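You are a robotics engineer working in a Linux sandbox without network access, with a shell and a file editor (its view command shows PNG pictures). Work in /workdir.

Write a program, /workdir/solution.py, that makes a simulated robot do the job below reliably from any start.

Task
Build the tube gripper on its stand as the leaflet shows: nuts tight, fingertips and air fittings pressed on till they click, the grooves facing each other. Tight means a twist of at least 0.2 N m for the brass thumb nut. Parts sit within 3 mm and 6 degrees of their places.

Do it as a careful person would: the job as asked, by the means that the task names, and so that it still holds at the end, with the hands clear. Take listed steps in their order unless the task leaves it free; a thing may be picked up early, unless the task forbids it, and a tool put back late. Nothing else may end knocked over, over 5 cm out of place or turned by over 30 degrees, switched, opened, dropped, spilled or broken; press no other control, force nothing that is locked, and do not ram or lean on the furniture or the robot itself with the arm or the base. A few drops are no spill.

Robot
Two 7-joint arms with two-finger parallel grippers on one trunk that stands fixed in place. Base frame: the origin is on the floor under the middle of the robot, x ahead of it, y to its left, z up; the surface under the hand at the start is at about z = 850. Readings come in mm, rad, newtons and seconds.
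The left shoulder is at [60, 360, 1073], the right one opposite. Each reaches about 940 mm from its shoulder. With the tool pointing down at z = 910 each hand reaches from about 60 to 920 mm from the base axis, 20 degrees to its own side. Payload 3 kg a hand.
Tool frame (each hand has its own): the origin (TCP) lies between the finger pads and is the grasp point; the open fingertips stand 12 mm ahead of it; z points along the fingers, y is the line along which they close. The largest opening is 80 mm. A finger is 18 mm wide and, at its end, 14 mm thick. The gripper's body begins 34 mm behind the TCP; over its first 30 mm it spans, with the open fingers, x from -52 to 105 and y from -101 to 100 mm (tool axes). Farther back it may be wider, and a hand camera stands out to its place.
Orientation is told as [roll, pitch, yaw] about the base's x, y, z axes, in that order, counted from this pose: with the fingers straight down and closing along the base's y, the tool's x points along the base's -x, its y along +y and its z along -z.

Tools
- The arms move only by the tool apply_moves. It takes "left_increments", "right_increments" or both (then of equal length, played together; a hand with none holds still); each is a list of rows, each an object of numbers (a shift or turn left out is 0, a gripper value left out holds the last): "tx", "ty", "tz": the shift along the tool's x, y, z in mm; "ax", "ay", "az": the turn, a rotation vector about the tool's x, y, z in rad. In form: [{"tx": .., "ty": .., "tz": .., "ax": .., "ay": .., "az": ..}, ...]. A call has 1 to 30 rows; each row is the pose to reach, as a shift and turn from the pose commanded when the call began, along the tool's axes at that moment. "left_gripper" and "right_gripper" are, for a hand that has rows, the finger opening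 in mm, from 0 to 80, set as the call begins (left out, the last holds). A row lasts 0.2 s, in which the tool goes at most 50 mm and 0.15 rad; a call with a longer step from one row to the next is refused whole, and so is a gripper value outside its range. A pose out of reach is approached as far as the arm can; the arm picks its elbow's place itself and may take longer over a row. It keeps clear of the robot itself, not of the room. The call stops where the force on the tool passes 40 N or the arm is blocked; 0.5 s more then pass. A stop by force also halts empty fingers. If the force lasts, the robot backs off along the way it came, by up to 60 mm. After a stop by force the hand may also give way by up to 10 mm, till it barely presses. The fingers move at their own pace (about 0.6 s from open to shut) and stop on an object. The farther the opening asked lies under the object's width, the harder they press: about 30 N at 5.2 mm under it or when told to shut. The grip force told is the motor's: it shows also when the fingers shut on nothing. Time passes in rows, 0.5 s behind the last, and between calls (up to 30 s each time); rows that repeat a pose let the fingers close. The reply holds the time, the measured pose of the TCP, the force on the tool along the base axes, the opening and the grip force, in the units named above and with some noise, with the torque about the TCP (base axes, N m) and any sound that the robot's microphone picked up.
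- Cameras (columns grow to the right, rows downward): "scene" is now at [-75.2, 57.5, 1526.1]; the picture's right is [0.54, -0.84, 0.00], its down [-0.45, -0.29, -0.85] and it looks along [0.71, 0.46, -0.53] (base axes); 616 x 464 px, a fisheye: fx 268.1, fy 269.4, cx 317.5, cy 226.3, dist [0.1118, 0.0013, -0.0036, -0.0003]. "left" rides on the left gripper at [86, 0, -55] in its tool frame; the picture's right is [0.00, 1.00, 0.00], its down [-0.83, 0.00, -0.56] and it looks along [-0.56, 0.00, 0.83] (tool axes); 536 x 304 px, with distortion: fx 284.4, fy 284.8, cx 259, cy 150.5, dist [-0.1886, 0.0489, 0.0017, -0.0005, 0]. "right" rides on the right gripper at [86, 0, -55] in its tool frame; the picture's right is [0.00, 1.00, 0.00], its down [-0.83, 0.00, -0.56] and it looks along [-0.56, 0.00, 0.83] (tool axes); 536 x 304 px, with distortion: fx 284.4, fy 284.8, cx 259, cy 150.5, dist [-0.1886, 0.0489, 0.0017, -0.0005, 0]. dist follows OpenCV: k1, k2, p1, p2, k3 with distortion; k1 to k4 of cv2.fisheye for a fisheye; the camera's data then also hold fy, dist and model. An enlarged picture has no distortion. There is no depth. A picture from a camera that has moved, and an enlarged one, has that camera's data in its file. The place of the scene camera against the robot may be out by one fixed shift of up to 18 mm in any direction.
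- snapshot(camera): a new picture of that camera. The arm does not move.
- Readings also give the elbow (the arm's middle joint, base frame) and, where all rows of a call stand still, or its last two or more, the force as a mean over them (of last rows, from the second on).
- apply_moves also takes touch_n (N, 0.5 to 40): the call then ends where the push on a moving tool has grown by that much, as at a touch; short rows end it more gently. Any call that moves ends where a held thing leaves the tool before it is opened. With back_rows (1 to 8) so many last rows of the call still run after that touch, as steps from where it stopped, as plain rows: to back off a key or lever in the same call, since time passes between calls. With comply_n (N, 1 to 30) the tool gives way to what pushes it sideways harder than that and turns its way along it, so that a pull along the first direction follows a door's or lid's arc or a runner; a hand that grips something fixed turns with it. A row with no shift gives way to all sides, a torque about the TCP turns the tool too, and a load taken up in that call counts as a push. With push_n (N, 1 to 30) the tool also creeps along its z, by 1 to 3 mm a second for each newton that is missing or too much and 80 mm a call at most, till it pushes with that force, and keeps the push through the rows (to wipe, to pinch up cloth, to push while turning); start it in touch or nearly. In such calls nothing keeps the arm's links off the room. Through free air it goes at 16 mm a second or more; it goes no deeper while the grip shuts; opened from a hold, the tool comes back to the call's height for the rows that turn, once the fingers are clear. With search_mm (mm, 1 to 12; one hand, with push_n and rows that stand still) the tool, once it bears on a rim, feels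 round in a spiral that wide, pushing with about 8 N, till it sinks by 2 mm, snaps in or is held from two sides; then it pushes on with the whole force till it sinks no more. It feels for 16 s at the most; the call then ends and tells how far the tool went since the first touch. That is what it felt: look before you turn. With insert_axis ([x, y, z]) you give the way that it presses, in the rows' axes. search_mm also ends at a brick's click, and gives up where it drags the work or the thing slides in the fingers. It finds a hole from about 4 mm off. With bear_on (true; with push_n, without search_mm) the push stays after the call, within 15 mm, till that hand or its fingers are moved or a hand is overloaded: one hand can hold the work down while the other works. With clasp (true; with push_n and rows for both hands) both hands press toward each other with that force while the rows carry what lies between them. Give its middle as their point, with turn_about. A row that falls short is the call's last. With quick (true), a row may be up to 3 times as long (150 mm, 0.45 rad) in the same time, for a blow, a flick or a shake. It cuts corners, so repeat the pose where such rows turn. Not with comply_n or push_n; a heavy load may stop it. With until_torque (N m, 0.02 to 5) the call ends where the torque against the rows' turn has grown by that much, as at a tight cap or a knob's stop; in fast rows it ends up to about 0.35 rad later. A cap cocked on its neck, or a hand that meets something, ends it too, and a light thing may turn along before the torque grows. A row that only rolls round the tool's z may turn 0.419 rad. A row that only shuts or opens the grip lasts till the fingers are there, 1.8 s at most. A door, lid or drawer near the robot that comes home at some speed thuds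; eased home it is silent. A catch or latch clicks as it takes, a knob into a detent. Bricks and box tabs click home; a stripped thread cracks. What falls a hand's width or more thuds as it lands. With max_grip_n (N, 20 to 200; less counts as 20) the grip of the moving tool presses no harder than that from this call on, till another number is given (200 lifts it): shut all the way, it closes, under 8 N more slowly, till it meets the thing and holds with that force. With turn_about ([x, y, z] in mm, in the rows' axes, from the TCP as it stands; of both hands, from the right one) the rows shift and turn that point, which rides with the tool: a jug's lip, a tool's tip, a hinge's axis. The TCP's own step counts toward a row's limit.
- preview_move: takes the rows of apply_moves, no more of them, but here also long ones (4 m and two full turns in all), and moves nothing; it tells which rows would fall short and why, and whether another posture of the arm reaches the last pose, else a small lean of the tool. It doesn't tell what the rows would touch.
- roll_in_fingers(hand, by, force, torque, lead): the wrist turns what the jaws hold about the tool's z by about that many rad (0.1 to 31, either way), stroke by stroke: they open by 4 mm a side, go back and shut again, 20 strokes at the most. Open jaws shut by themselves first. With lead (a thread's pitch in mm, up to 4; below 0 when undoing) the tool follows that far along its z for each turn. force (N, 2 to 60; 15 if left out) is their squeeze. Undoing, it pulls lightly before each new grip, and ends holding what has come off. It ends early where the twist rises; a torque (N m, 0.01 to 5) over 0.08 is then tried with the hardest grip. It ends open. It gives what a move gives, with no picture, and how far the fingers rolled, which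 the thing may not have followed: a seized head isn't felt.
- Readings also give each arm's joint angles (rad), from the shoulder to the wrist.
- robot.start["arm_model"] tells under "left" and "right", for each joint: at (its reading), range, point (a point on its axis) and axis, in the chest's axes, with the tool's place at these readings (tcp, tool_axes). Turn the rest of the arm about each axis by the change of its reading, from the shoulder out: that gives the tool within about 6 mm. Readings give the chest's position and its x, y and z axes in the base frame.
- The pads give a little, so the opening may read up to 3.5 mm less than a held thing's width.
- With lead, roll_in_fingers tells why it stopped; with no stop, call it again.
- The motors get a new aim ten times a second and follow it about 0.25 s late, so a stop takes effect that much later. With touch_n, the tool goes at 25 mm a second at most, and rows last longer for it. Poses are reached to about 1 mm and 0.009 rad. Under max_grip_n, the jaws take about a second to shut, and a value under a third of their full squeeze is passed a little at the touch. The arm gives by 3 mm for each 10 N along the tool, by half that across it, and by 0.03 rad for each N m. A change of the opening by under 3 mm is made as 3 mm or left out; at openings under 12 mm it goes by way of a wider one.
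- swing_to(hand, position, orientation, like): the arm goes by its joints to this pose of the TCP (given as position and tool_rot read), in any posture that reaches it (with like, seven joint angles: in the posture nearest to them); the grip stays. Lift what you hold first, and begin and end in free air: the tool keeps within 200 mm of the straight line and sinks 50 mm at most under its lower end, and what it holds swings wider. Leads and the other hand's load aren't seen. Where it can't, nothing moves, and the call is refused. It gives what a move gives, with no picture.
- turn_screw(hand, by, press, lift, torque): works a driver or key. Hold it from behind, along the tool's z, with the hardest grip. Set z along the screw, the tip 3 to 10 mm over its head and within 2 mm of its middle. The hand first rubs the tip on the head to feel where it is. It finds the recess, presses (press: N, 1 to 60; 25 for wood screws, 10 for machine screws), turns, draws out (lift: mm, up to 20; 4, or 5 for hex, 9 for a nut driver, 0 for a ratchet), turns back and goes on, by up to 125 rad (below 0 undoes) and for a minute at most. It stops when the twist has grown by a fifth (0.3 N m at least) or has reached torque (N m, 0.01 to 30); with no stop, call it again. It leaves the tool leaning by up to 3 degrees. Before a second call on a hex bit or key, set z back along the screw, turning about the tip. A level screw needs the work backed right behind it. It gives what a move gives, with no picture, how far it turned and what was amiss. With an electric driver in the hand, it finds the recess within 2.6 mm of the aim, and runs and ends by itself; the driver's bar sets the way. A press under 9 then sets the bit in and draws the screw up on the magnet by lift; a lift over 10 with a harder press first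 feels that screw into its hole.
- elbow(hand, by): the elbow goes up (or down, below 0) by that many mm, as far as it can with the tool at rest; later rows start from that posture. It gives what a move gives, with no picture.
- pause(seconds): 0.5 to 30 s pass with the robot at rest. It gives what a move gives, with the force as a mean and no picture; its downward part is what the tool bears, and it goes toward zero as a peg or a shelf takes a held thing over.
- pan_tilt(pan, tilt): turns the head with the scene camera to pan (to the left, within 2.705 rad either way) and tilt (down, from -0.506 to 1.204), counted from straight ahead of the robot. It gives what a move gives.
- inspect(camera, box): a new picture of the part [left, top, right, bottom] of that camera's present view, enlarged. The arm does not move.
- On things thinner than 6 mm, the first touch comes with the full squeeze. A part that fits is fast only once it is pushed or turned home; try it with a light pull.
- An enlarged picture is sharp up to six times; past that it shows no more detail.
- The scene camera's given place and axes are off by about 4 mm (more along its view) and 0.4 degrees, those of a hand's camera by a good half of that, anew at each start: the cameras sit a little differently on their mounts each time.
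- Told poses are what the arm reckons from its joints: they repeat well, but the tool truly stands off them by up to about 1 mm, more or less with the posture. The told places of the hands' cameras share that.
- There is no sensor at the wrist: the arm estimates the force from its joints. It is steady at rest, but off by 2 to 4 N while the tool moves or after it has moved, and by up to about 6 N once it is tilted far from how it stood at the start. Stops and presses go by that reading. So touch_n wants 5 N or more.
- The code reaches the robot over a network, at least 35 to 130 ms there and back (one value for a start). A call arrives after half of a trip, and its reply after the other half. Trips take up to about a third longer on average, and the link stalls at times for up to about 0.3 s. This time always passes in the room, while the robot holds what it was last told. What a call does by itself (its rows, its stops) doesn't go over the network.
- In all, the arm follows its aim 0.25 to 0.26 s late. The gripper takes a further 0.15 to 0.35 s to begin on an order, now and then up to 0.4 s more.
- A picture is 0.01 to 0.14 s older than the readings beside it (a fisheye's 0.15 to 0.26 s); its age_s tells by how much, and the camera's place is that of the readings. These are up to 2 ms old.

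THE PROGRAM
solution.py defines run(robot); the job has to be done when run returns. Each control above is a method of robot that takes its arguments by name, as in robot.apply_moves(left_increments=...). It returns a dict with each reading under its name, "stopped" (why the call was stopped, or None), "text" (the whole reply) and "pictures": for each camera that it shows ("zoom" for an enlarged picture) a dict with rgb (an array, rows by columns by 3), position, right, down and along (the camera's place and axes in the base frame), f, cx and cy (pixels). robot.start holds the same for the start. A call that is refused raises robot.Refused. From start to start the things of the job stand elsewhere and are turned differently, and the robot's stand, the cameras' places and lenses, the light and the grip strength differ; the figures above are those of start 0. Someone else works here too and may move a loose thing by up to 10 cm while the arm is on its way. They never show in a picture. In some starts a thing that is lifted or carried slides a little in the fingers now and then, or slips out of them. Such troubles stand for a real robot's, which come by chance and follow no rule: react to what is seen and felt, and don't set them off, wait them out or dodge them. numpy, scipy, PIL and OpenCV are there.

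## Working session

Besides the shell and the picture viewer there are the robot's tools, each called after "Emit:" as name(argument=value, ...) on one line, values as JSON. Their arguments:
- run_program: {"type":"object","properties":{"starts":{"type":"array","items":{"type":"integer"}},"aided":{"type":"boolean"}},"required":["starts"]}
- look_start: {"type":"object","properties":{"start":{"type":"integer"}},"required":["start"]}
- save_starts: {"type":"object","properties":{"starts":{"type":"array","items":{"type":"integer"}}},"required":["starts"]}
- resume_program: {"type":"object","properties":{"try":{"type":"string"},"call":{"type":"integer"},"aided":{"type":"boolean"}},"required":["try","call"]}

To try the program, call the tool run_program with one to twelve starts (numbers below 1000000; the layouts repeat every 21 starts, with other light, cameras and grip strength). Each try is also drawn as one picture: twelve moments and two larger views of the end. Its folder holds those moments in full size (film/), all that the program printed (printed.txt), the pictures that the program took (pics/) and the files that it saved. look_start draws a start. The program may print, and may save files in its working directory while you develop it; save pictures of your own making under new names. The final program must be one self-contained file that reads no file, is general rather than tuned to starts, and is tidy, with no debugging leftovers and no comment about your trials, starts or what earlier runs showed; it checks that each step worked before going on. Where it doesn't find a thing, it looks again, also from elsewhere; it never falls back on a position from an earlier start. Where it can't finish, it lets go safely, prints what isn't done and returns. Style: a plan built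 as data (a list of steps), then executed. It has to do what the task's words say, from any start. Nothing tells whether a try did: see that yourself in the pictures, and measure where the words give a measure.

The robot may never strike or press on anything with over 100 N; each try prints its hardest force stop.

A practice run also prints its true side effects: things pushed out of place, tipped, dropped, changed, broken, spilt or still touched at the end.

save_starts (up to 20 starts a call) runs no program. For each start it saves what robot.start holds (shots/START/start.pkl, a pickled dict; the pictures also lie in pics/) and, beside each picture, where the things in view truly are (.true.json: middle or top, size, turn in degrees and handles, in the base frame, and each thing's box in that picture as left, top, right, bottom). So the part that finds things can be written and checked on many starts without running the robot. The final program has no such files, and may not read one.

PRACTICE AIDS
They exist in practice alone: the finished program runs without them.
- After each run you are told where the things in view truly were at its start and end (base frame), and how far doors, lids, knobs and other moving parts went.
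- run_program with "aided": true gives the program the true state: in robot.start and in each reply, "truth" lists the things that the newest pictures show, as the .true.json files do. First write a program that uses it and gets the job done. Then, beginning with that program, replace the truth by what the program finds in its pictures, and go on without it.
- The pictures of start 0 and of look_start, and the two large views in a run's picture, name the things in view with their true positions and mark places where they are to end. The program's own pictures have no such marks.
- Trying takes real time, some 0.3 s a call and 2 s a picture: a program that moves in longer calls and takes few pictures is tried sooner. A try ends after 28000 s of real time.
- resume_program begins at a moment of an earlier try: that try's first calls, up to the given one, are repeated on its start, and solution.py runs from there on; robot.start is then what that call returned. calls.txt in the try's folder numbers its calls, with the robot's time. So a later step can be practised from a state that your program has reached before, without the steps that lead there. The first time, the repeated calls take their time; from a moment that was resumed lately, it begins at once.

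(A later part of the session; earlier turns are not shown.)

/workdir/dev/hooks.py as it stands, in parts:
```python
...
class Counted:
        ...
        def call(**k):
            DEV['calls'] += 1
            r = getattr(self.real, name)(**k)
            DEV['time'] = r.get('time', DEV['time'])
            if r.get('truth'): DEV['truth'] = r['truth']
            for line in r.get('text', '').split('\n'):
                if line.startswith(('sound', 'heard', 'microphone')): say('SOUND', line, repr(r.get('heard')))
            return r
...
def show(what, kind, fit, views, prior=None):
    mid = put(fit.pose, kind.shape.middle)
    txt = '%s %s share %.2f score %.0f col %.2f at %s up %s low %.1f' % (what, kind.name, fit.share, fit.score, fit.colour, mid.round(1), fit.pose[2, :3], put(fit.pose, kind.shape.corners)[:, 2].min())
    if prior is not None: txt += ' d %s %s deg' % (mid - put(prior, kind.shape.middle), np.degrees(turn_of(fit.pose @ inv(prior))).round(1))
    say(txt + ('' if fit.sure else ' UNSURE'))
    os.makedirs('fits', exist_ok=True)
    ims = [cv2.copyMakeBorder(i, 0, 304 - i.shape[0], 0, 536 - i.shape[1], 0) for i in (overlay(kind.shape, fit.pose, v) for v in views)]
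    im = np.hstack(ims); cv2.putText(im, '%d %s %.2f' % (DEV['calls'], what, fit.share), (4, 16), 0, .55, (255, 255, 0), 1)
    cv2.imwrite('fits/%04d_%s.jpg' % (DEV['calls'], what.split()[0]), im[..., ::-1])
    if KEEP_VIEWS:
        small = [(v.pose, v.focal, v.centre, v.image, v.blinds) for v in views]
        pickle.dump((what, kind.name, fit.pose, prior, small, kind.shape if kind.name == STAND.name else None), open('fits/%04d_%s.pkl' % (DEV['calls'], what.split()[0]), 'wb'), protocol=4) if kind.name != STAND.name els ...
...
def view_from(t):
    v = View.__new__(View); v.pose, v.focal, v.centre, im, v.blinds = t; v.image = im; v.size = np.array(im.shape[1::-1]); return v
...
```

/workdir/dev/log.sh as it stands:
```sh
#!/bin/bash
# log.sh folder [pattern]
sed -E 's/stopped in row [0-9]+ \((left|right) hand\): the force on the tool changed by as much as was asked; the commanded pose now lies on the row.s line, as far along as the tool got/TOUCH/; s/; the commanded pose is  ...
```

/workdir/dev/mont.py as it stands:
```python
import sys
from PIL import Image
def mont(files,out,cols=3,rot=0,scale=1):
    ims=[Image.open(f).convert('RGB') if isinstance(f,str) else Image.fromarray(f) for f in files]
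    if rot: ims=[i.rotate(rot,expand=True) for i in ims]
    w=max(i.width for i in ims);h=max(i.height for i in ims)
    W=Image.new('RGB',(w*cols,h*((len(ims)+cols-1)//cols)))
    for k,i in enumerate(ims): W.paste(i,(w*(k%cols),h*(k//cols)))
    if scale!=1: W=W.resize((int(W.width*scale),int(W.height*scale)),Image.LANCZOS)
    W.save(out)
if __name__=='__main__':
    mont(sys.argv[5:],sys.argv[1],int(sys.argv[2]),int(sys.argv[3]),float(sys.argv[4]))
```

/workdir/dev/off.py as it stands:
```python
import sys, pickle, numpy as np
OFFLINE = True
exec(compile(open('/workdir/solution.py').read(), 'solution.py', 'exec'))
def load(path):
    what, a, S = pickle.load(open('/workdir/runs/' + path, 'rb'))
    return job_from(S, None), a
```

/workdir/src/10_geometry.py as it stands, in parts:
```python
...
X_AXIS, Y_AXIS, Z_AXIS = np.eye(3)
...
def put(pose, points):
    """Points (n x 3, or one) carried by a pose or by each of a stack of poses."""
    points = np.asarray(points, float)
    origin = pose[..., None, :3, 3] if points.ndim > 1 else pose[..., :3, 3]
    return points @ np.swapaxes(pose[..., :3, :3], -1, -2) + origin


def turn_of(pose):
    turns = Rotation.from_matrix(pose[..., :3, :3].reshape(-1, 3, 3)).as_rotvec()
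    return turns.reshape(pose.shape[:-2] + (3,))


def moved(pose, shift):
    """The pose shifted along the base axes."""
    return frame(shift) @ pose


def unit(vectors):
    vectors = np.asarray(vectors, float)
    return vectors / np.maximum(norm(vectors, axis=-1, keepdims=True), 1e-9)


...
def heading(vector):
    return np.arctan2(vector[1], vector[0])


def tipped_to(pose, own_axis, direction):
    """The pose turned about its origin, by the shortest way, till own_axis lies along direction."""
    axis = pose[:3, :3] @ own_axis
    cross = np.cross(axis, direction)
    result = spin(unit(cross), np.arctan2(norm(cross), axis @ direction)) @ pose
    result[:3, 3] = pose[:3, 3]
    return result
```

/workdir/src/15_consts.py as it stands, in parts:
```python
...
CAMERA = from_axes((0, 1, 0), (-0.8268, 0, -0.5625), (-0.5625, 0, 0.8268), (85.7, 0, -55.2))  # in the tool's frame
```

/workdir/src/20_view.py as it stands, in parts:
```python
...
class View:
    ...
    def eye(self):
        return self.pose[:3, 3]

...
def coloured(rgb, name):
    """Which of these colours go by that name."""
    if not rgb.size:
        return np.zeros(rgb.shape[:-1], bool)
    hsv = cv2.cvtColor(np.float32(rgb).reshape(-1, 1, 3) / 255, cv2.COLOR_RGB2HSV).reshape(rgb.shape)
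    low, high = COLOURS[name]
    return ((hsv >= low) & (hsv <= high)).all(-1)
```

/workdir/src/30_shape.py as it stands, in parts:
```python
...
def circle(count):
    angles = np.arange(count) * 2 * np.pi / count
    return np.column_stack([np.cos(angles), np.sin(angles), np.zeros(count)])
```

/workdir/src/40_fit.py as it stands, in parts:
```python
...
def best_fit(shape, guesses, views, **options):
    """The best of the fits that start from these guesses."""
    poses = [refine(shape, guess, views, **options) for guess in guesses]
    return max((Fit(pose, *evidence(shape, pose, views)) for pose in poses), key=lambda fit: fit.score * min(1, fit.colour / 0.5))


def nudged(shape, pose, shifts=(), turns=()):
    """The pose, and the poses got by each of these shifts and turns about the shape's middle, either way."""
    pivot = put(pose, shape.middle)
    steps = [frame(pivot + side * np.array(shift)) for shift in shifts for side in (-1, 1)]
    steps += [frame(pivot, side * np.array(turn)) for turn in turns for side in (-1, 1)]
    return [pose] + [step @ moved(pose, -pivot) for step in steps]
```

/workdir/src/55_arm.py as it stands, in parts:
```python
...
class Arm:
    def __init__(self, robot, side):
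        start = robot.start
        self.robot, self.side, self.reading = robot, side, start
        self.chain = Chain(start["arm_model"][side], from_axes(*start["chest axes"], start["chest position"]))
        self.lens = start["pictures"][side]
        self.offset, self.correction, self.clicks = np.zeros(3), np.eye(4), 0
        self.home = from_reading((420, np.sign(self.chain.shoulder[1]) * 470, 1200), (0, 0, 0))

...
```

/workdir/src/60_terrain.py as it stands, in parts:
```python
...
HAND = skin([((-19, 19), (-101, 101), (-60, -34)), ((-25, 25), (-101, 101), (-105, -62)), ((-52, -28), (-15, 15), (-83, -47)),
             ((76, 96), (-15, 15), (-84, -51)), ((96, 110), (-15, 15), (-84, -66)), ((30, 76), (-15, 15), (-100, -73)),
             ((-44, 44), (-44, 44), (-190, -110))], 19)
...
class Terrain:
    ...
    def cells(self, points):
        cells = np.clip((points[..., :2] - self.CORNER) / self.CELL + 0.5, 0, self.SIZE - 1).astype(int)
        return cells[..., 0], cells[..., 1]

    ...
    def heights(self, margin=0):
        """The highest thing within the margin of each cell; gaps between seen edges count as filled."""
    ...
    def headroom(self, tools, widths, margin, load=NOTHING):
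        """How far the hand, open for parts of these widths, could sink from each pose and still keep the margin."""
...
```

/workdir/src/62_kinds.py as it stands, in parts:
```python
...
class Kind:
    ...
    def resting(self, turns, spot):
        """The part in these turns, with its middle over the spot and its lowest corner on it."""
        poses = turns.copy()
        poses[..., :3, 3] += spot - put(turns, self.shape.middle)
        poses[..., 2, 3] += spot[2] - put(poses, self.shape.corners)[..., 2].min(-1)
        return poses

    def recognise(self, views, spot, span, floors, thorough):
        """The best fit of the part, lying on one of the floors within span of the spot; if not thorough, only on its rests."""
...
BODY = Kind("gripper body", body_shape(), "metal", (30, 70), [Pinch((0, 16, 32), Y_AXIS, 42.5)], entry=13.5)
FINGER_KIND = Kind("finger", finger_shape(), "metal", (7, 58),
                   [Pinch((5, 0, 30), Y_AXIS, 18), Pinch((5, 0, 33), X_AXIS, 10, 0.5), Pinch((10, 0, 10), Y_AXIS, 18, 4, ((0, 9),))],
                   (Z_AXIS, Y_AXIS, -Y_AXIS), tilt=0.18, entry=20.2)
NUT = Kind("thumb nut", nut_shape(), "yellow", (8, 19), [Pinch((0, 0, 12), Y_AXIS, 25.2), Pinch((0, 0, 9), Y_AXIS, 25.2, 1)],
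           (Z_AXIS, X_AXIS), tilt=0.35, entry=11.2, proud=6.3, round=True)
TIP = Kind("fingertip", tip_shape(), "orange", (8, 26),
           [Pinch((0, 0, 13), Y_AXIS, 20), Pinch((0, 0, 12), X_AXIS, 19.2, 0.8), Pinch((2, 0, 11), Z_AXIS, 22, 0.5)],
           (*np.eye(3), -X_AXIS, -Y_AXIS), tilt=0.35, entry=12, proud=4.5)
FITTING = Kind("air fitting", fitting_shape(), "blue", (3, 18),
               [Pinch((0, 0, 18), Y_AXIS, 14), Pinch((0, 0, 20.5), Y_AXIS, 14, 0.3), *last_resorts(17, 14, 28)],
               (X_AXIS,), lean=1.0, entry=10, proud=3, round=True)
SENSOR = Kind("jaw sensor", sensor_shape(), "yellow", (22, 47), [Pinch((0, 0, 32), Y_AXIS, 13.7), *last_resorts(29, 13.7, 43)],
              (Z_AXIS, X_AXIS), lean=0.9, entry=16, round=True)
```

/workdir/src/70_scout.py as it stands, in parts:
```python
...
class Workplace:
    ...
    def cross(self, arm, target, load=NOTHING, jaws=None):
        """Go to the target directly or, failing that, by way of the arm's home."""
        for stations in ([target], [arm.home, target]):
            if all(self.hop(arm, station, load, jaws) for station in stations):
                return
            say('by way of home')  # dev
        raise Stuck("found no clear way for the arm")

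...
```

View /tmp/m.png

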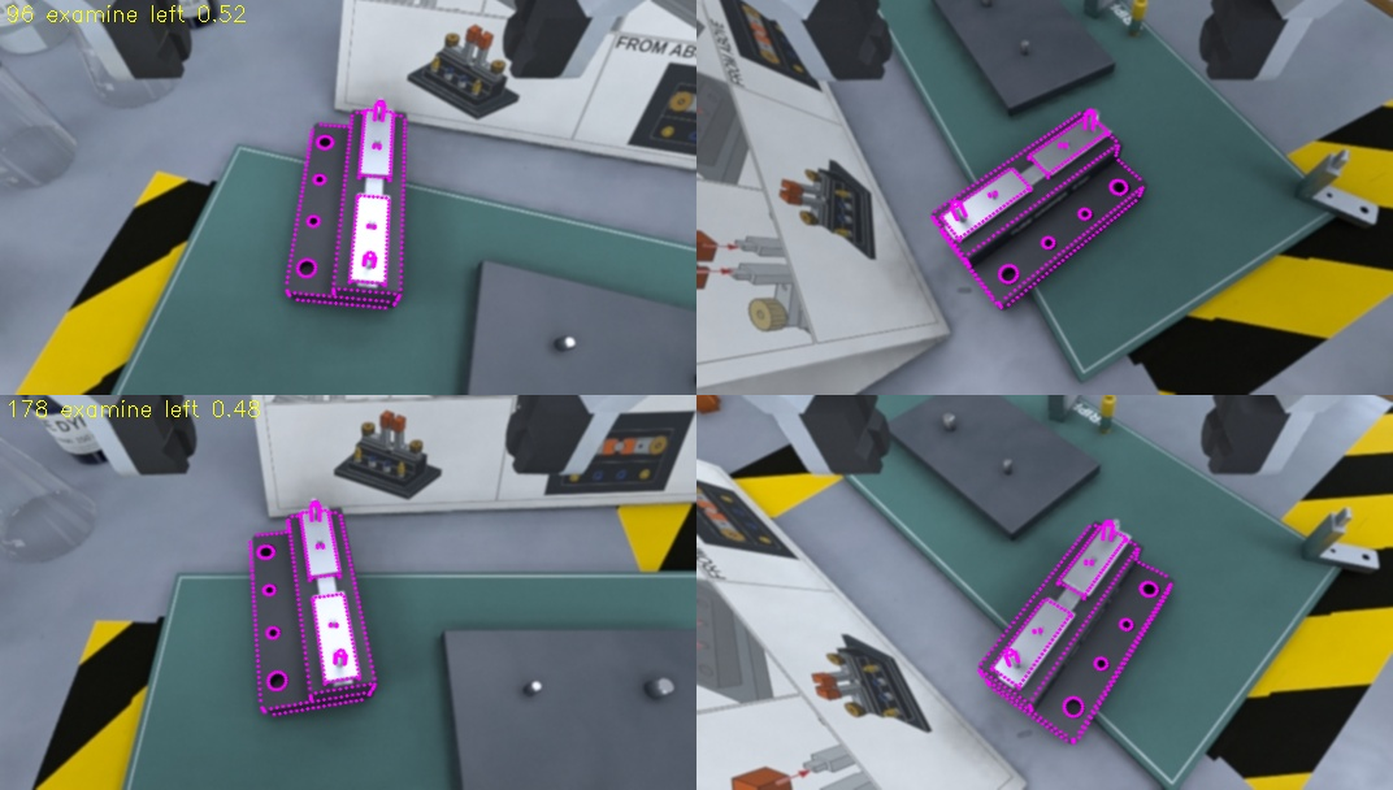

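```bash
cd /workdir; cat >> dev/off.py <<'EOF'
KINDS = {k.name: k for k in (BODY, FINGER_KIND, NUT, TIP, FITTING, SENSOR)}
def loadfit(path):
    what, name, pose, prior, small, _ = pickle.load(open('/workdir/runs/' + path, 'rb'))
    return KINDS[name], pose, prior, [view_from(t) for t in small]
def pr(kind, f, tag=''):
    print(tag, 'share %.2f score %.0f col %.2f' % (f.share, f.score, f.colour), put(f.pose, kind.shape.middle).round(1), f.pose[2, :3], 'low %.1f' % put(f.pose, kind.shape.corners)[:, 2].min(), 'yaw %.1f' % np.degrees(heading(f.pose[:3, 0])))
EOF
cat > /tmp/t3.py <<'EOF'
exec(open('/workdir/dev/off.py').read())
for n in ('0096','0178','0253'):
    kind,pose,prior,views=loadfit(f'021_start10/fits/{n}_examine.pkl')
    shape=kind.shape
    opts=dict(reaches=np.array([2.5, 1.8, 1.2, 0.8, 0.6]) * max(1, shape.radius / 30))
    for dz in (0,2,4,6):
        pr(kind,best_fit(shape,[moved(pose,(0,0,dz))],views,**opts),dz)
    for dz in (0,2,4,6):
        pr(kind,best_fit(shape,[moved(pose,(0,0,dz))],views),('fine',dz))
    print([v.eye.round() for v in views])
    for fl in (850,858):
        pr(kind,kind.recognise(views,put(pose,shape.middle),35,[fl],True),fl)
EOF
python /tmp/t3.py; ls runs/021_start6/state runs/021_start6/*.png
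```

```text
0 share 0.52 score 140 col 1.00 [695.2 404.  887.6] [ 0.   -0.01  1.  ] low 853.9 yaw -170.0
2 share 0.52 score 142 col 1.00 [695.2 404.  887.7] [ 0.   -0.01  1.  ] low 854.1 yaw -170.0
4 share 0.52 score 142 col 1.00 [695.2 404.  887.6] [ 0.   -0.01  1.  ] low 854.0 yaw -170.0
6 share 0.52 score 142 col 1.00 [695.2 404.  887.7] [ 0.   -0.01  1.  ] low 854.0 yaw -170.0
('fine', 0) share 0.52 score 139 col 1.00 [695.2 404.  887.7] [ 0.   -0.01  1.  ] low 854.0 yaw -170.0
('fine', 2) share 0.52 score 145 col 1.00 [695.2 404.  887.7] [ 0.   -0.01  1.  ] low 854.1 yaw -170.0
('fine', 4) share 0.52 score 142 col 1.00 [695.2 404.  887.6] [-0.   -0.01  1.  ] low 854.1 yaw -170.1
('fine', 6) share 0.51 score 131 col 1.00 [694.6 403.4 890.8] [-0.    0.01  1.  ] low 857.1 yaw -170.2
[array([ 562.,  368., 1139.]), array([ 760.,  523., 1138.])]
850 share 0.52 score 145 col 1.00 [695.2 404.1 887.3] [ 0.   -0.02  1.  ] low 853.3 yaw -169.9
858 share 0.52 score 145 col 1.00 [695.2 404.1 887.5] [-0.   -0.02  1.  ] low 853.6 yaw -169.9
0 share 0.48 score 99 col 1.00 [695.  405.4 887.3] [ 0.   -0.07  1.  ] low 851.8 yaw -169.7
2 share 0.47 score 82 col 1.00 [695.  405.4 887.2] [ 0.   -0.07  1.  ] low 851.9 yaw -169.7
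4 share 0.48 score 97 col 1.00 [695.  405.4 887.4] [ 0.   -0.07  1.  ] low 852.0 yaw -169.7
6 share 0.48 score 99 col 1.00 [695.  405.4 887.4] [ 0.   -0.07  1.  ] low 852.0 yaw -169.7
('fine', 0) share 0.47 score 87 col 1.00 [695.1 405.2 886.5] [ 0.   -0.06  1.  ] low 851.1 yaw -169.6
('fine', 2) share 0.48 score 98 col 1.00 [695.1 405.4 887.5] [ 0.   -0.07  1.  ] low 851.8 yaw -169.8
('fine', 4) share 0.49 score 104 col 1.00 [695.1 405.4 887.6] [ 0.   -0.07  1.  ] low 851.9 yaw -169.8
('fine', 6) share 0.49 score 103 col 1.00 [695.1 405.5 887.8] [ 0.   -0.07  1.  ] low 852.0 yaw -169.8
[array([ 565.,  370., 1142.]), array([ 794.,  469., 1143.])]
850 share 0.48 score 98 col 1.00 [695.  405.4 886.5] [ 0.01 -0.07  1.  ] low 850.7 yaw -169.7
858 share 0.48 score 101 col 1.00 [695.  405.3 887.2] [-0.   -0.07  1.  ] low 851.8 yaw -169.7
0 share 0.52 score 144 col 1.00 [695.1 404.1 887.7] [ 0.   -0.01  1.  ] low 854.1 yaw -170.0
2 share 0.52 score 146 col 1.00 [695.1 404.1 887.7] [ 0.   -0.01  1.  ] low 854.1 yaw -170.0
4 share 0.52 score 144 col 1.00 [695.1 404.1 887.7] [ 0.   -0.01  1.  ] low 854.0 yaw -170.0
6 share 0.52 score 145 col 1.00 [695.1 404.1 887.8] [ 0.   -0.01  1.  ] low 854.1 yaw -170.0
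('fine', 0) share 0.52 score 145 col 1.00 [695.1 404.1 887.7] [ 0.   -0.01  1.  ] low 854.1 yaw -170.0
('fine', 2) share 0.52 score 146 col 1.00 [695.1 404.1 887.7] [ 0.   -0.01  1.  ] low 854.1 yaw -170.0
('fine', 4) share 0.50 score 124 col 1.00 [694.6 403.7 889.6] [-0.01  0.01  1.  ] low 855.4 yaw -170.3
('fine', 6) share 0.52 score 141 col 1.00 [694.5 403.6 890.8] [-0.01  0.01  1.  ] low 856.9 yaw -170.2
[array([ 565.,  368., 1139.]), array([ 761.,  523., 1138.])]
850 share 0.52 score 139 col 1.00 [695.1 404.2 887.3] [ 0.   -0.02  1.  ] low 853.3 yaw -169.9
858 share 0.52 score 145 col 1.00 [695.1 404.1 887.6] [ 0.   -0.01  1.  ] low 854.0 yaw -170.0
runs/021_start6/film.png
runs/021_start6/terrain_0073.png
runs/021_start6/terrain_0844.png
runs/021_start6/terrain_0908.png
runs/021_start6/terrain_1019.png
runs/021_start6/terrain_1081.png
runs/021_start6/terrain_1147.png
runs/021_start6/terrain_1209.png

runs/021_start6/state:
0082_step.pkl
0111_over.pkl
0116_step.pkl
0142_over.pkl
0146_step.pkl
0176_over.pkl
0180_step.pkl
0206_over.pkl
0344_step.pkl
0374_over.pkl
0510_step.pkl
0541_over.pkl
0552_step.pkl
0615_over.pkl
0626_step.pkl
0677_over.pkl
0690_step.pkl
0749_over.pkl
0908_stuck.pkl
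0909_step.pkl
1081_stuck.pkl
1084_step.pkl
1220_stuck.pkl
```

```bash
cd /workdir; cat > /tmp/t3.py <<'EOF'
exec(open('/workdir/dev/off.py').read())
for n in ('0096','0178'):
    kind,pose,prior,views=loadfit(f'021_start10/fits/{n}_examine.pkl')
    shape=kind.shape
    for v in views:
        for dz in (0,4):
            pr(kind,best_fit(shape,[moved(pose,(0,0,dz))],[v]),dz)
        p=kind.resting(tipped_to(pose,Z_AXIS,Z_AXIS),np.append(put(pose,shape.middle)[:2],858))
        pr(kind,best_fit(shape,nudged(shape,p,3*np.eye(3)[:2]),[v],slack=(3,3,.05,.01,.01,.1)),'lock')
import glob
for f in sorted(glob.glob('/workdir/runs/021_*/state/*step.pkl')):
    if int(os.path.basename(f)[:4])>100: continue
    S=pickle.load(open(f,'rb'))[2]
    print(f[14:26],[ (a['correction'][:3,3].round(1), np.degrees(turn_of(a['correction'])).round(2)) for a in S['arms']])
EOF
python /tmp/t3.py; grep -h calibrate runs/021*/log.txt | awk '{printf "%s ", $4}'; grep -h "examine.*body" runs/021*/log.txt | cut -c1-130
```

```text
0 share 0.76 score 398 col 1.00 [694.3 403.4 891.4] [0. 0. 1.] low 858.0 yaw -170.1
4 share 0.77 score 400 col 1.00 [694.3 403.4 891.5] [0. 0. 1.] low 858.1 yaw -170.1
lock share 0.77 score 403 col 1.00 [694.5 403.5 891. ] [0. 0. 1.] low 857.8 yaw -170.1
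0 share 0.78 score 491 col 1.00 [695.2 408.7 893.4] [0.   0.03 1.  ] low 859.0 yaw -170.2
4 share 0.56 score 201 col 1.00 [694.8 405.8 888.7] [0.03 0.12 0.99] low 849.3 yaw -170.7
lock share 0.73 score 418 col 1.00 [694.8 407.7 891. ] [0.01 0.01 1.  ] low 857.0 yaw -170.3
0 share 0.78 score 419 col 1.00 [694.  404.  891.6] [0. 0. 1.] low 858.4 yaw -170.0
4 share 0.78 score 418 col 1.00 [694.  404.  891.7] [0. 0. 1.] low 858.4 yaw -170.0
lock share 0.78 score 412 col 1.00 [694.1 404.  891. ] [ 0. -0.  1.] low 857.9 yaw -170.0
0 share 0.78 score 474 col 1.00 [695.5 408.5 892.9] [0.   0.02 1.  ] low 859.1 yaw -170.0
4 share 0.78 score 477 col 1.00 [695.5 408.5 892.9] [0.   0.02 1.  ] low 859.1 yaw -170.0
lock share 0.75 score 446 col 1.00 [695.1 408.2 891. ] [0.01 0.01 1.  ] low 857.3 yaw -170.0
021_start1/s [(array([0.7, 1.8, 0.2]), array([-0.01, -0.  ,  0.  ])), (array([-2.5,  1.1, -4. ]), array([-0.01, -0.02, -0.06]))]
021_start10/ [(array([-2.3,  0.1,  3.8]), array([-0.  ,  0.01,  0.03])), (array([ 2.6, -0.3,  2.5]), array([-0.02,  0.  , -0.01]))]
021_start2/s [(array([ 3.1, -3.7,  0.3]), array([-0.01, -0.  , -0.01])), (array([-1.5, -1. ,  3. ]), array([-0.02, -0.  , -0.  ]))]
021_start3/s [(array([ 2. , -1.9,  1.9]), array([-0.02, -0.02, -0.03])), (array([1.3, 1.2, 1.4]), array([-0.02, -0.01, -0.03]))]
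021_start4/s [(array([ 0.7, -0.1,  0.7]), array([-0.02,  0.  , -0.  ])), (array([-0.2, -0.7, -1.2]), array([-0.01,  0.  ,  0.01]))]
021_start5/s [(array([-0.4, -0.7,  2.3]), array([-0.01, -0.03, -0.08])), (array([2.3, 0.7, 2.2]), array([-0.02,  0.02,  0.04]))]
021_start6/s [(array([-4.8, -0.3,  2.3]), array([-0.01, -0.05, -0.09])), (array([ 1.1, -1.2, -0.4]), array([-0.01,  0.06,  0.14]))]
021_start8/s [(array([-1. , -1.3, -0.7]), array([-0.  ,  0.01, -0.02])), (array([ 1.1, -2.1,  0.1]), array([-0.02,  0.01,  0.04]))]
0.75 0.84 0.66 0.82 0.88 0.92 0.82 0.89 0.89 0.88 0.86 0.87 0.85 0.9 0.86 0.85   94   109s examine left gripper body share 0.69 score 365 col 1.00 at [737.7 354.8 890.5] up [-0.  0.  1.] low 857.3
 124   169s examine right gripper body share 0.77 score 453 col 1.00 at [ 417.7 -288.8  883.2] up [ 0.01 -0.    1.  ] low 849.8
  96   113s examine left gripper body share 0.52 score 145 col 1.00 at [695.1 404.1 887.5] up [-0.   -0.02  1.  ] low 853.7 UNSURE
 178   223s examine left gripper body share 0.48 score 99 col 1.00 at [695.  405.4 887.2] up [ 0.   -0.07  1.  ] low 851.7 UNSURE
 253   316s examine left gripper body share 0.52 score 146 col 1.00 at [695.1 404.1 887.7] up [ 0.   -0.01  1.  ] low 854.1 UNSURE
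 262   330s examine left gripper body share 0.19 score -195 col 0.20 at [958.4 674.6 887.7] up [-0.18  0.04  0.98] low 841.2 UNSUR
 272   349s examine left gripper body share 0.33 score -46 col 1.00 at [524.7 199.8 873.4] up [ 0.   -0.17 -0.99] low 837.4 UNSURE
 281   364s examine left gripper body share 0.32 score -52 col 1.00 at [524.3 198.  882.7] up [-0.03 -0.21 -0.98] low 844.6 UNSURE
 290   382s examine left gripper body share 0.54 score 165 col 1.00 at [695.4 404.1 887.4] up [-0.   -0.02  1.  ] low 853.6 UNSURE
  96   114s examine left gripper body share 0.71 score 397 col 1.00 at [745.8 385.1 892.4] up [ 0. -0.  1.] low 859.4
  96   116s examine left gripper body share 0.79 score 509 col 1.00 at [720.6 440.8 890.8] up [ 0.01 -0.    1.  ] low 857.2
 114   147s examine left gripper body share 0.77 score 459 col 1.00 at [720.8 440.7 890.7] up [ 0.01 -0.    1.  ] low 857.1
  93   103s examine left gripper body share 0.72 score 407 col 1.00 at [647.2 242.7 890.7] up [0.   0.01 1.  ] low 857.3
  93   106s examine left gripper body share 0.72 score 397 col 1.00 at [653.3 309.1 892.7] up [-0.  0.  1.] low 859.4
  95   111s examine left gripper body share 0.76 score 463 col 1.00 at [730.1 152.4 890.8] up [0.   0.01 1.  ] low 857.6
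  95   111s examine left gripper body share 0.63 score 287 col 1.00 at [698.5 485.1 894. ] up [0.   0.01 1.  ] low 860.1
 173   209s examine left gripper body share 0.61 score 273 col 1.00 at [698.8 485.2 894. ] up [0.   0.01 1.  ] low 860.2
```

```bash
cd /workdir; cat > /tmp/t4.py <<'EOF'
exec(open('/workdir/dev/off.py').read())
import glob,re,collections
for run in sorted(glob.glob('/workdir/runs/021_*')):
    log={int(l.split()[0]):l.split()[3] for l in open(run+'/log.txt') if ' examine ' in l and ('UNSURE' not in l or '10' in run[-2:] and 'share 0.5' in l)}
    data=collections.defaultdict(list)
    for n,side in log.items():
        f='%s/fits/%04d_examine.pkl'%(run,n)
        if not os.path.exists(f) or len(data[side])>=9: continue
        kind,pose,prior,views=loadfit(f[14:]); shape=kind.shape
        mids=[put(best_fit(shape,nudged(shape,pose,2*np.eye(3)[:2]) if kind is BODY else [pose],[v],slack=(3,3,.02,.1,.1,.1)).pose,shape.middle) for v in views]
        # each view: ray to its middle; camera error = rotation about TCP (a,b) + shift
        rows=[]
        for v,m in zip(views,mids):
            tcp=(v.pose@inv(CAMERA))[:3,3]; ray=unit(m-v.eye)
            J=np.column_stack([np.cross(v.pose[:3,k],m-tcp) for k in (0,1)])*np.pi/180
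            J=J-np.outer(ray,J[2])/ray[2]
            rows.append((J[:2],(ray/ray[2])[:2]))
        floor=min((850,858),key=lambda z:abs(z-put(pose,shape.corners)[:,2].min()))
        dz=floor-put(pose,shape.corners)[:,2].min()
        d=(mids[0]-mids[1])[:2]+dz*(rows[0][1]-rows[1][1])
        data[side].append((rows[0][0]-rows[1][0],d,kind.name))
    for side,D in data.items():
        if not D: continue
        A=np.vstack([d[0] for d in D]);b=np.concatenate([d[1] for d in D])
        x=np.linalg.lstsq(A,-b,rcond=None)[0]
        print(run[14:],side,len(D),'raw',np.array([norm(d[1]) for d in D]).round(1),'rot deg',x.round(2),'res',norm((A@x+b).reshape(-1,2),axis=1).round(1))
EOF
python /tmp/t4.py
```

```text
021_start1 left 9 raw [ 0.7  0.3  0.7 66.2  0.5  0.7  1.2  1.   0.9] rot deg [ 1.67 -0.03] res [12.4  8.7  7.9 58.6  6.9  5.1  4.7  4.8  5.2]
021_start1 right 9 raw [0.5 0.7 0.7 1.3 1.4 1.3 1.3 1.6 0.7] rot deg [ 0.15 -0.13] res [1.4 0.2 0.1 0.6 0.8 0.8 0.7 1.  0.1]
021_start10 left 3 raw [3.7 5.6 3.2] rot deg [-0.01  0.42] res [2.6 4.8 2.2]
021_start2 left 9 raw [1.9 2.  1.7 1.8 1.7 1.1 1.3 1.3 0.9] rot deg [0.34 0.04] res [0.5 0.5 0.  0.5 0.5 0.3 0.2 0.  0.4]
021_start2 right 9 raw [1.2 0.6 1.1 1.3 1.  1.  1.1 0.9 0.9] rot deg [ 0.2 -0.2] res [0.2 0.8 0.3 0.4 0.5 0.1 0.2 0.1 0.2]
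021_start3 left 9 raw [1.  1.6 0.4 0.6 0.6 0.8 0.9 0.7 0.9] rot deg [-0.    0.01] res [0.9 1.6 0.4 0.6 0.6 0.8 0.9 0.7 0.9]
021_start3 right 9 raw [1.2 1.2 1.7 1.8 1.8 1.4 1.6 1.8 1.6] rot deg [ 0.41 -0.05] res [0.3 0.4 0.3 0.2 0.4 0.3 0.3 0.2 0.2]
021_start4 left 9 raw [0.7 0.2 0.8 0.6 0.3 0.4 0.2 0.4 0.3] rot deg [0.03 0.05] res [0.8 0.2 0.8 0.4 0.2 0.4 0.1 0.2 0.2]
021_start4 right 9 raw [1.6 1.4 1.4 2.7 1.8 1.9 2.  1.6 1.4] rot deg [0.43 0.08] res [0.8 0.2 0.2 1.3 0.1 0.4 0.3 0.1 0.4]
021_start5 left 9 raw [2.  1.8 1.7 1.7 2.  1.4 1.7 1.5 1.4] rot deg [0.36 0.03] res [1.3 0.5 0.1 0.3 0.6 0.1 0.5 0.4 0.5]
021_start5 right 7 raw [1.1 1.4 1.2 1.6 1.6 2.  1.2] rot deg [0.38 0.08] res [0.4 0.1 0.2 0.2 0.4 0.5 0.3]
021_start6 left 7 raw [0.6 0.3 0.3 1.1 1.  0.7 1.2] rot deg [ 0.04 -0.11] res [1.  0.2 0.4 0.9 0.7 0.3 0.9]
021_start6 right 6 raw [1.6 1.7 1.7 1.8 1.7 2.1] rot deg [0.41 0.21] res [0.2 0.3 0.3 0.3 0.2 0.5]
021_start8 left 9 raw [3.9 4.4 3.2 4.  2.7 1.9 3.5 3.4 3.1] rot deg [ 0.65 -0.16] res [1.1 1.1 0.7 0.7 0.6 0.8 1.  0.7 0.7]
021_start8 right 9 raw [2.6 2.4 2.4 1.9 2.  2.  2.5 2.2 2.1] rot deg [ 0.62 -0.06] res [0.4 0.4 1.  0.6 0.4 0.5 0.9 0.5 0.3]
```

```bash
cd /workdir; for s in 1 2 3 4 5 6 8; do echo -n "$s: "; dev/log.sh 021_start$s "move.*final|lower|search" | awk '/ move /{printf "| %s w%s ", substr($4,1,1), $7} /lower|search/{match($0,/\[[^]]*\]/); printf "%s%s ", substr($3,1,1), substr($0,RSTART,RLENGTH)}' | sed -E 's/(\| [lr] w[0-9.]+ )+\|/|/g' | cut -c1-620; echo; done
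```

```text
1: | l w42.5 l[-0.63 -0.18 12.13] s[-1.13 0.02 0.73] | r w18 l[0.07 -0.05 1.02] | l w18 l[0.11 0.81 1.8 ] | l w25.2 l[-0.06 -0.05 5.95] | l w25.2 l[-0.33 -0.03 7.22] | r w13.7 l[-0.74 -0.29 13.9 ] s[0.36 -2.09 0.6 ] | l w13.7 l[-0.03 0.22 14.95] s[2.47 1.92 1.55] 

2: | l w42.5 l[-0.39 0.1 0.86] | l w18 l[0.72 0.47 1.28] | l w18 l[0. -0.01 0.14] | r w25.2 l[-0.5 0.24 6.95] | l w25.2 l[0.11 1.08 7.3 ] | l w20.0 l[-0.55 0.12 5.65] | l w20.0 l[0.27 0.36 10.71] s[-0.43 0.56 4.21] | r w14 l[0.08 -0.17 8.97] s[0.58 1.33 1.97] | l w13.7 l[0.25 -0.1 1.72] | l w13.7 l[0.41 0.24 15.48] s[-0.49 -0.36 1.28] 

3: | l w42.5 l[-0.41 0.23 11.88] s[-0.91 0.33 0.58] | l w10 l[0.03 0.25 1.18] | l w18 l[0.13 -0.11 1.74] | l w25.2 l[-0.31 0.42 6.33] | l w25.2 l[0.39 0.25 6.57] | l w20.0 l[-0.2 0.42 12.63] s[0.3 0.82 6.03] | l w20.0 l[0.91 0.66 5.8 ] | r w13.7 l[0.05 0.27 1.96] | l w13.7 l[-0.11 0.02 15.96] s[-0.61 -0.08 1.96] 

4: | l w42.5 l[0.63 0.35 16.72] s[-0.47 0.35 1.12] | l w10 l[-0.13 -0.09 0.2 ] | l w10 l[0.16 0.15 0.39] | r w25.2 l[0.2 -0.06 6.74] | r w25.2 l[0.15 -0.06 5.76] | r w19.2 l[0.39 -0.12 6.17] | r w20.0 l[-0.12 -0.23 6.95] | l w13.7 l[0.3 -0.41 0.79] 

5: | l w42.5 l[0.47 -0.3 11.53] s[0.27 -0.1 0.03] | r w10 l[0.46 -0.35 7.81] s[-1.24 -1.85 1.51] | l w18 l[0.13 -0.31 -0.02] | l w25.2 l[0.92 0.38 5.74] | r w25.2 l[0.32 0.43 6.72] | r w20.0 l[-0.03 -0.26 11.9 ] s[-0.73 -0.56 5.5 ] | r w20.0 l[-0.46 -0.29 11.98] s[-0.76 0.21 5.48] | r w14 l[0.08 0.62 2.15] | l w13.7 l[0.32 0.19 1.44] | r w13.7 l[0.46 0.37 3.32] s[2.96 1.77 -0.28] 

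6: | l w42.5 l[-0.01 0.71 13.31] s[-1.81 0.61 0.51] | l w18 l[-0.42 0.11 0.5 ] | r w18 l[-0.16 -0.28 -0.61] | r w25.2 l[0.64 -0.2 10.72] s[-1.06 0.9 5.72] | r w25.2 l[0.05 0.32 9.81] s[-0.95 -0.68 5.81] | l w19.2 l[0.19 -0.47 5.32] | l w20.0 l[0.41 0.32 12.34] s[1.01 0.52 5.44] | l w14 l[-0.37 -0.67 9.84] s[0.53 -1.77 2.54] | l w14 l[0.38 0.01 1.37] | r w13.7 

8: | l w42.5 l[0.74 0.01 14.03] s[-0.76 2.61 0.63] | l w10 l[-0.93 0.5 8.5 ] s[-6.13 0.7 1.7 ] | l w18 l[0.21 1.43 1.29] | l w25.2 l[0.31 0.95 6.27] | l w25.2 l[-0.15 -0.42 11.62] s[-0.15 1.38 6.12] | l w20.0 l[-0.25 0.32 6.8 ] | l w20.0 l[0.29 0.04 10.91] s[2.69 1.34 4.91] | r w13.7 l[-0.14 -0.14 2.36] | l w13.7 l[-0.2 0.58 16.07] s[-1.6 0.28 1.47] 
```

```bash
cd /workdir; cat > /tmp/t5.py <<'EOF'
exec(open('/workdir/dev/off.py').read())
for st in ('0626_step','0677_over','0749_over'):
    job,a=load('021_start6/state/%s.pkl'%st)
    T=job.terrain; P=T.points; near=norm(P[:,:2]-(553,-1),axis=1)<14
    print(st,near.sum(),np.percentile(P[near,2],(50,90,100)) if near.any() else None, T.heights()[T.cells(np.array([553,-1.]))])
    if 'over' in st:
        home=a[3]; w=a[1]['width']; print(home[:3,3], T.headroom(home[None],w,0))
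        H=put(home,HAND); d=norm(H[:,:2]-(553,-1),axis=1); i=np.argsort(H[:,2])[:6]; print(H[i], H[d<25][:,2].min() if (d<25).any() else None)
EOF
python /tmp/t5.py; ls runs/021_start6/pics | sed -n '1,3p'; ls runs/021_start6/fits | sed -n '/0636/,/0775/p' | grep jpg | tr '\n' ' '
```

```text
0626_step 785 [861.93 895.07 901.41] 895.0784
0677_over 813 [860.85 894.85 901.41] 895.0784
[633.83 -53.19 907.39] [-1.46]
[[537.08 -10.95 877.44]
 [533.09 -25.41 877.44]
 [529.11 -39.87 877.44]
 [517.33  -5.5  878.51]
 [513.34 -19.96 878.52]
 [509.35 -34.42 878.52]] 877.4402393727015
0749_over 760 [859.19 892.96 901.41] 894.63354
[632.55 -21.36 909.12] [-0.33]
[[526.71  -6.06 884.5 ]
 [526.65 -21.06 884.58]
 [526.59 -36.06 884.65]
 [506.3   -5.97 886.63]
 [506.24 -20.96 886.7 ]
 [506.18 -35.96 886.78]] 891.0643247115318
000_left.json
000_left.png
000_right.json
0636_examine.jpg 0639_pregrasp.jpg 0646_in.jpg 0659_examine.jpg 0662_pregrasp.jpg 0672_work.jpg 0674_in.jpg 0690_seat.jpg 0690_work.jpg 0704_examine.jpg 0712_pregrasp.jpg 0719_in.jpg 0732_examine.jpg 0735_pregrasp.jpg 0744_work.jpg 0746_in.jpg 0761_seat.jpg 0761_work.jpg 0775_examine.jpg 
```

```bash
cd /workdir; cd runs/021_start6/fits; python /workdir/dev/mont.py /tmp/m.png 3 0 0.9 0662_pregrasp.jpg 0672_work.jpg 0690_work.jpg 0735_pregrasp.jpg 0744_work.jpg 0761_work.jpg
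```

```text
(no output)
```

View /tmp/m.png

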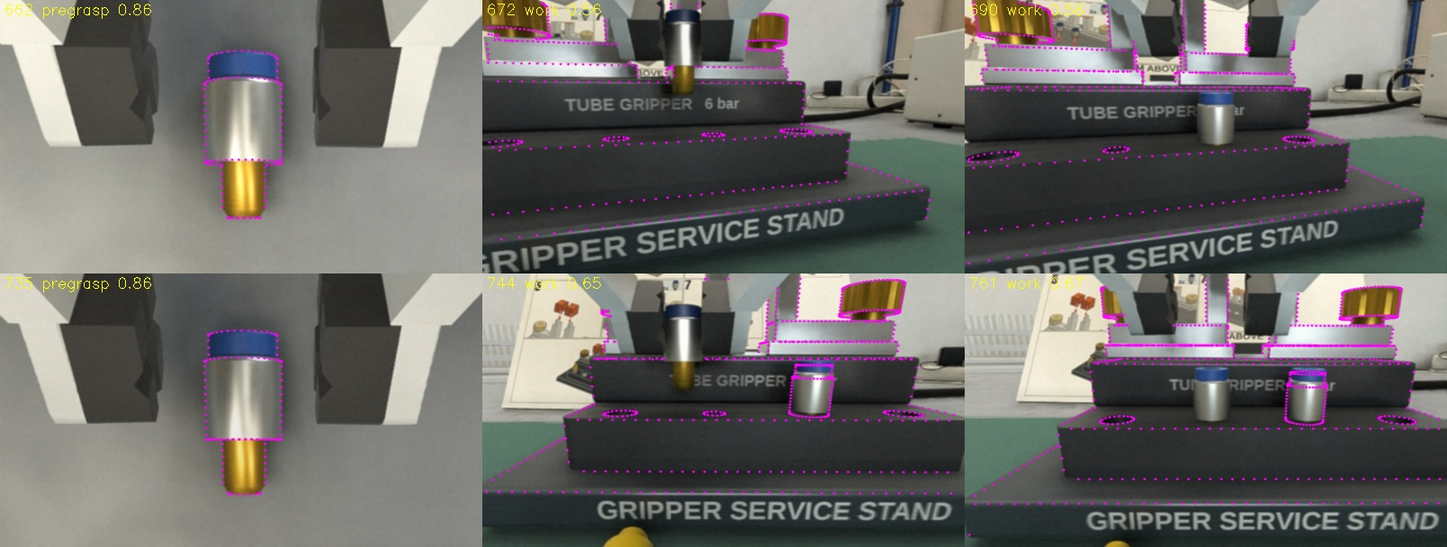

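```bash
cd /workdir/runs/021_start6; sed -n '755,783p' calls.txt | cut -c1-100 | tr '\n' ';'; ls pics | grep png | awk -F_ '$1>=759 && $1<=783' | tr '\n' ' '
```

```text
755 1176.8 s apply_moves;756 1178.0 s apply_moves;757 1179.2 s apply_moves;758 1180.3 s apply_moves;759 1181.7 s apply_moves;760 1182.9 s apply_moves;761 1183.0 s inspect;762 1188.9 s apply_moves;763 1191.3 s apply_moves;764 1192.8 s swing_to;765 1193.9 s pause;766 1199.0 s apply_moves;767 1200.8 s apply_moves;768 1200.9 s inspect;769 1201.0 s inspect;770 1202.1 s apply_moves;771 1202.2 s inspect;772 1203.2 s apply_moves;773 1203.3 s inspect;774 1208.9 s apply_moves;775 1209.0 s inspect;776 1213.6 s apply_moves;777 1213.7 s inspect;778 1214.9 s apply_moves;779 1215.0 s inspect;780 1216.2 s apply_moves;781 1216.3 s inspect;782 1222.4 s apply_moves;783 1223.8 s apply_moves;765_zoom.png 772_zoom.png 778_zoom.png 779_zoom.png 781_zoom.png 783_zoom.png 
```

```bash
cd /workdir/runs/021_start6; ls pics | wc -l; for n in 765 772 778 783; do python -c "
import json;d=json.load(open('pics/${n}_zoom.json'));print($n,{k:v for k,v in d.items() if k in('position','along','f')})"; done; python /workdir/dev/mont.py /tmp/m.png 3 180 0.9 pics/765_zoom.png pics/772_zoom.png pics/778_zoom.png pics/779_zoom.png pics/781_zoom.png pics/783_zoom.png
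```

```text
822
765 {'position': [563.9, -64.8, 956.1], 'along': [0.0297, -0.5029, -0.8639], 'f': 740.9}
772 {'position': [392.7, -61.3, 943.1], 'along': [0.3457, 0.3472, -0.8717], 'f': 693.1}
778 {'position': [389.3, 65.8, 1029.2], 'along': [0.3354, -0.3373, -0.8796], 'f': 957.8}
783 {'position': [401.9, 53.1, 1037.9], 'along': [0.3367, -0.3347, -0.8801], 'f': 333.6}
```

View /tmp/m.png

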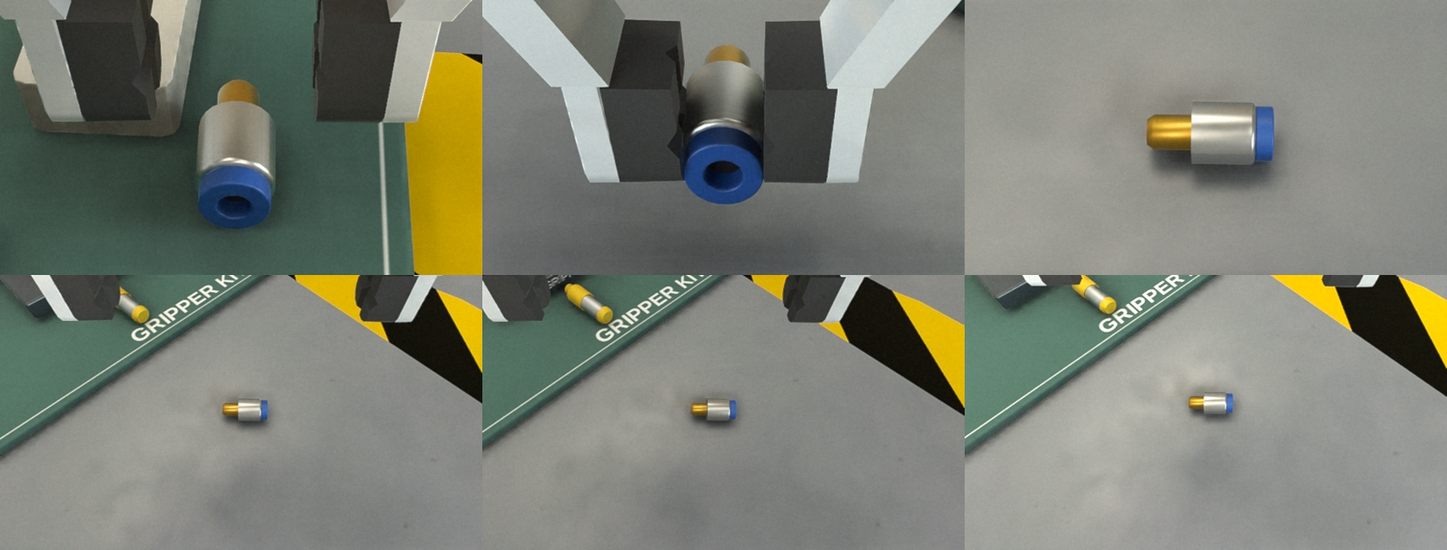

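```bash
cd /workdir; cat runs/021_start4/pics/765_zoom.json 2>/dev/null | head -c 600; echo; cat > dev/when.py <<'EOF'
"""when.py folder x y z colour: does that point show that colour, picture by picture"""
exec(open('/workdir/dev/off.py').read())
import glob, json
run = '/workdir/runs/' + sys.argv[1]; p = np.array(sys.argv[2:5], float)
calls = [l.split() for l in open(run + '/calls.txt')]
shots = [int(c[0]) for c in calls if c[-1] == 'inspect']
files = sorted(glob.glob(run + '/pics/*_zoom.json'), key=lambda f: int(os.path.basename(f).split('_')[0]))
print(len(shots), len(files)); out = []
for n, f in zip(shots, files):
    d = json.load(open(f)); R = np.array([d['right'], d['down'], d['along']]); l = R @ (p - d['position'])
    u = d['f'] * l[:2] / l[2] + (d['cx'], d['cy'])
    if l[2] < 30 or not (12 < u[0] < 524 and 12 < u[1] < 292) or d['along'][2] > -0.3: continue
    im = cv2.imread(f[:-4] + 'png')[..., ::-1]; r = max(2, int(d['f'] * 5 / l[2])); x, y = u.astype(int)
    out.append('%d:%d' % (n, 9.99 * coloured(im[max(y - r, 0):y + r, max(x - r, 0):x + r], sys.argv[5]).mean()))
print(' '.join(out))
EOF
python dev/when.py 021_start4 517 87 895 yellow;  python dev/when.py 021_start6 553 -1 895 yellow
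```

```text
602 602
20:9 22:9 24:9 26:9 27:9 29:9 30:9 32:9 51:9 53:9 55:9 57:9 58:9 60:9 61:9 63:9 76:9 77:9 79:9 81:9 83:9 87:9 89:9 91:9 106:0 108:0 116:0 155:0 157:0 159:0 231:0 251:0 271:0 291:0 311:0 351:0 628:2 630:0 632:3 636:0 638:0 640:0 685:0 687:0 689:0 708:0 724:0 797:0 798:0 800:0 802:0 804:0 845:0 846:0 848:0 850:0 852:0 893:0 894:0 896:0 898:0 900:0 919:0 921:0 923:0 925:0 926:0 928:0 929:0 931:0 948:0 952:0 954:0 956:0 958:0 959:0 961:0 962:0 964:0 979:0 981:0 983:0 985:0 1302:0 1303:0 1305:0 1307:0 1309:0 1313:0 1315:0 1317:0 1321:0 1323:0 1325:0 1327:0 1328:0 1330:0 1332:0 1334:1 1399:0 1400:0 1402:0 1404:0 1406:0 1446:0 1447:0 1449:0 1451:0 1453:0 1525:0 1526:0 1528:0 1530:0 1532:0 1604:0 1605:0 1607:0 1609:0 1611:0 1650:0 1651:0 1653:0 1655:0 1657:0 1696:0 1697:0 1699:0 1701:0 1703:0 1743:0 1744:0 1746:0 1748:0 1750:0 1790:0 1791:0 1793:0 1795:0 1797:0 1836:0 1837:0 1839:0 1841:0 1843:0 1882:0 1883:0 1885:0 1887:0 1889:0 1917:0 1926:0 1930:0 1934:0 1936:0 1938:0 1940:0 1942:0 1943:0 1945:0 1946:0 1948:0 1969:0 1971:0 1973:0 1975:0 1976:0 1978:0 1979:0 1981:0 2000:0 2010:0 2012:0 2021:0 2023:0 2025:0 2027:0 2028:0 2030:0 2031:0 2033:0 2054:0 2056:0 2058:0 2060:0 2061:0 2063:0 2064:0 2066:0 2082:0 2084:0 2086:0 2088:0 2116:0
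408 408
20:4 22:3 24:3 26:5 29:6 32:4 53:8 57:7 60:7 63:7 75:8 76:8 78:8 80:7 82:9 89:8 91:9 106:0 116:0 151:0 173:0 728:0 769:0 771:0 773:0 777:4 779:1 781:0 797:0 800:0 803:0 818:0 822:0 824:0 826:0 828:0 831:5 834:0 853:0 855:0 857:0 859:2 862:0 865:0 888:0 892:0 895:0 898:0 966:0 968:0 970:0 972:0 975:0 978:0 999:0 1003:0 1006:0 1009:0 1034:0 1037:0 1040:0 1055:0 1059:0 1061:0 1063:0 1065:0 1068:5 1071:0 1092:0 1094:0 1096:0 1098:2 1101:0 1104:1 1127:0 1131:0 1134:0 1137:0 1156:0 1158:0 1160:0 1162:0 1165:0 1168:0 1189:0 1193:0 1196:0 1199:0
```

```bash
cd /workdir; cat > dev/pic.py <<'EOF'
"""pic.py folder x y z call...: montage of those calls' pictures with the point marked"""
import sys, glob, os, json, cv2, numpy as np
from mont import mont
run = '/workdir/runs/' + sys.argv[1]; p = np.array(sys.argv[2:5], float)
shots = [int(l.split()[0]) for l in open(run + '/calls.txt') if l.split()[-1] == 'inspect']
files = dict(zip(shots, sorted(glob.glob(run + '/pics/*_zoom.json'), key=lambda f: int(os.path.basename(f).split('_')[0]))))
ims = []
for n in sys.argv[5:]:
    f = files[min(files, key=lambda k: abs(k - int(n)))]; d = json.load(open(f)); l = np.array([d['right'], d['down'], d['along']]) @ (p - d['position'])
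    im = cv2.imread(f[:-4] + 'png')[..., ::-1].copy(); u = d['f'] * l[:2] / l[2] + (d['cx'], d['cy'])
    cv2.circle(im, tuple(np.clip(u, -999, 999).astype(int).tolist()), 8, (255, 0, 255), 1); im = im[::-1, ::-1].copy(); cv2.putText(im, n, (4, 20), 0, .7, (255, 0, 255), 2); ims.append(im)
mont(ims, '/tmp/m.png', 3, 0, float(os.environ.get('S', .85)))
EOF
cd dev; python pic.py 021_start4 517 87 895 91 155 231 351 632 685 708 724 797
```

```text
(no output)
```

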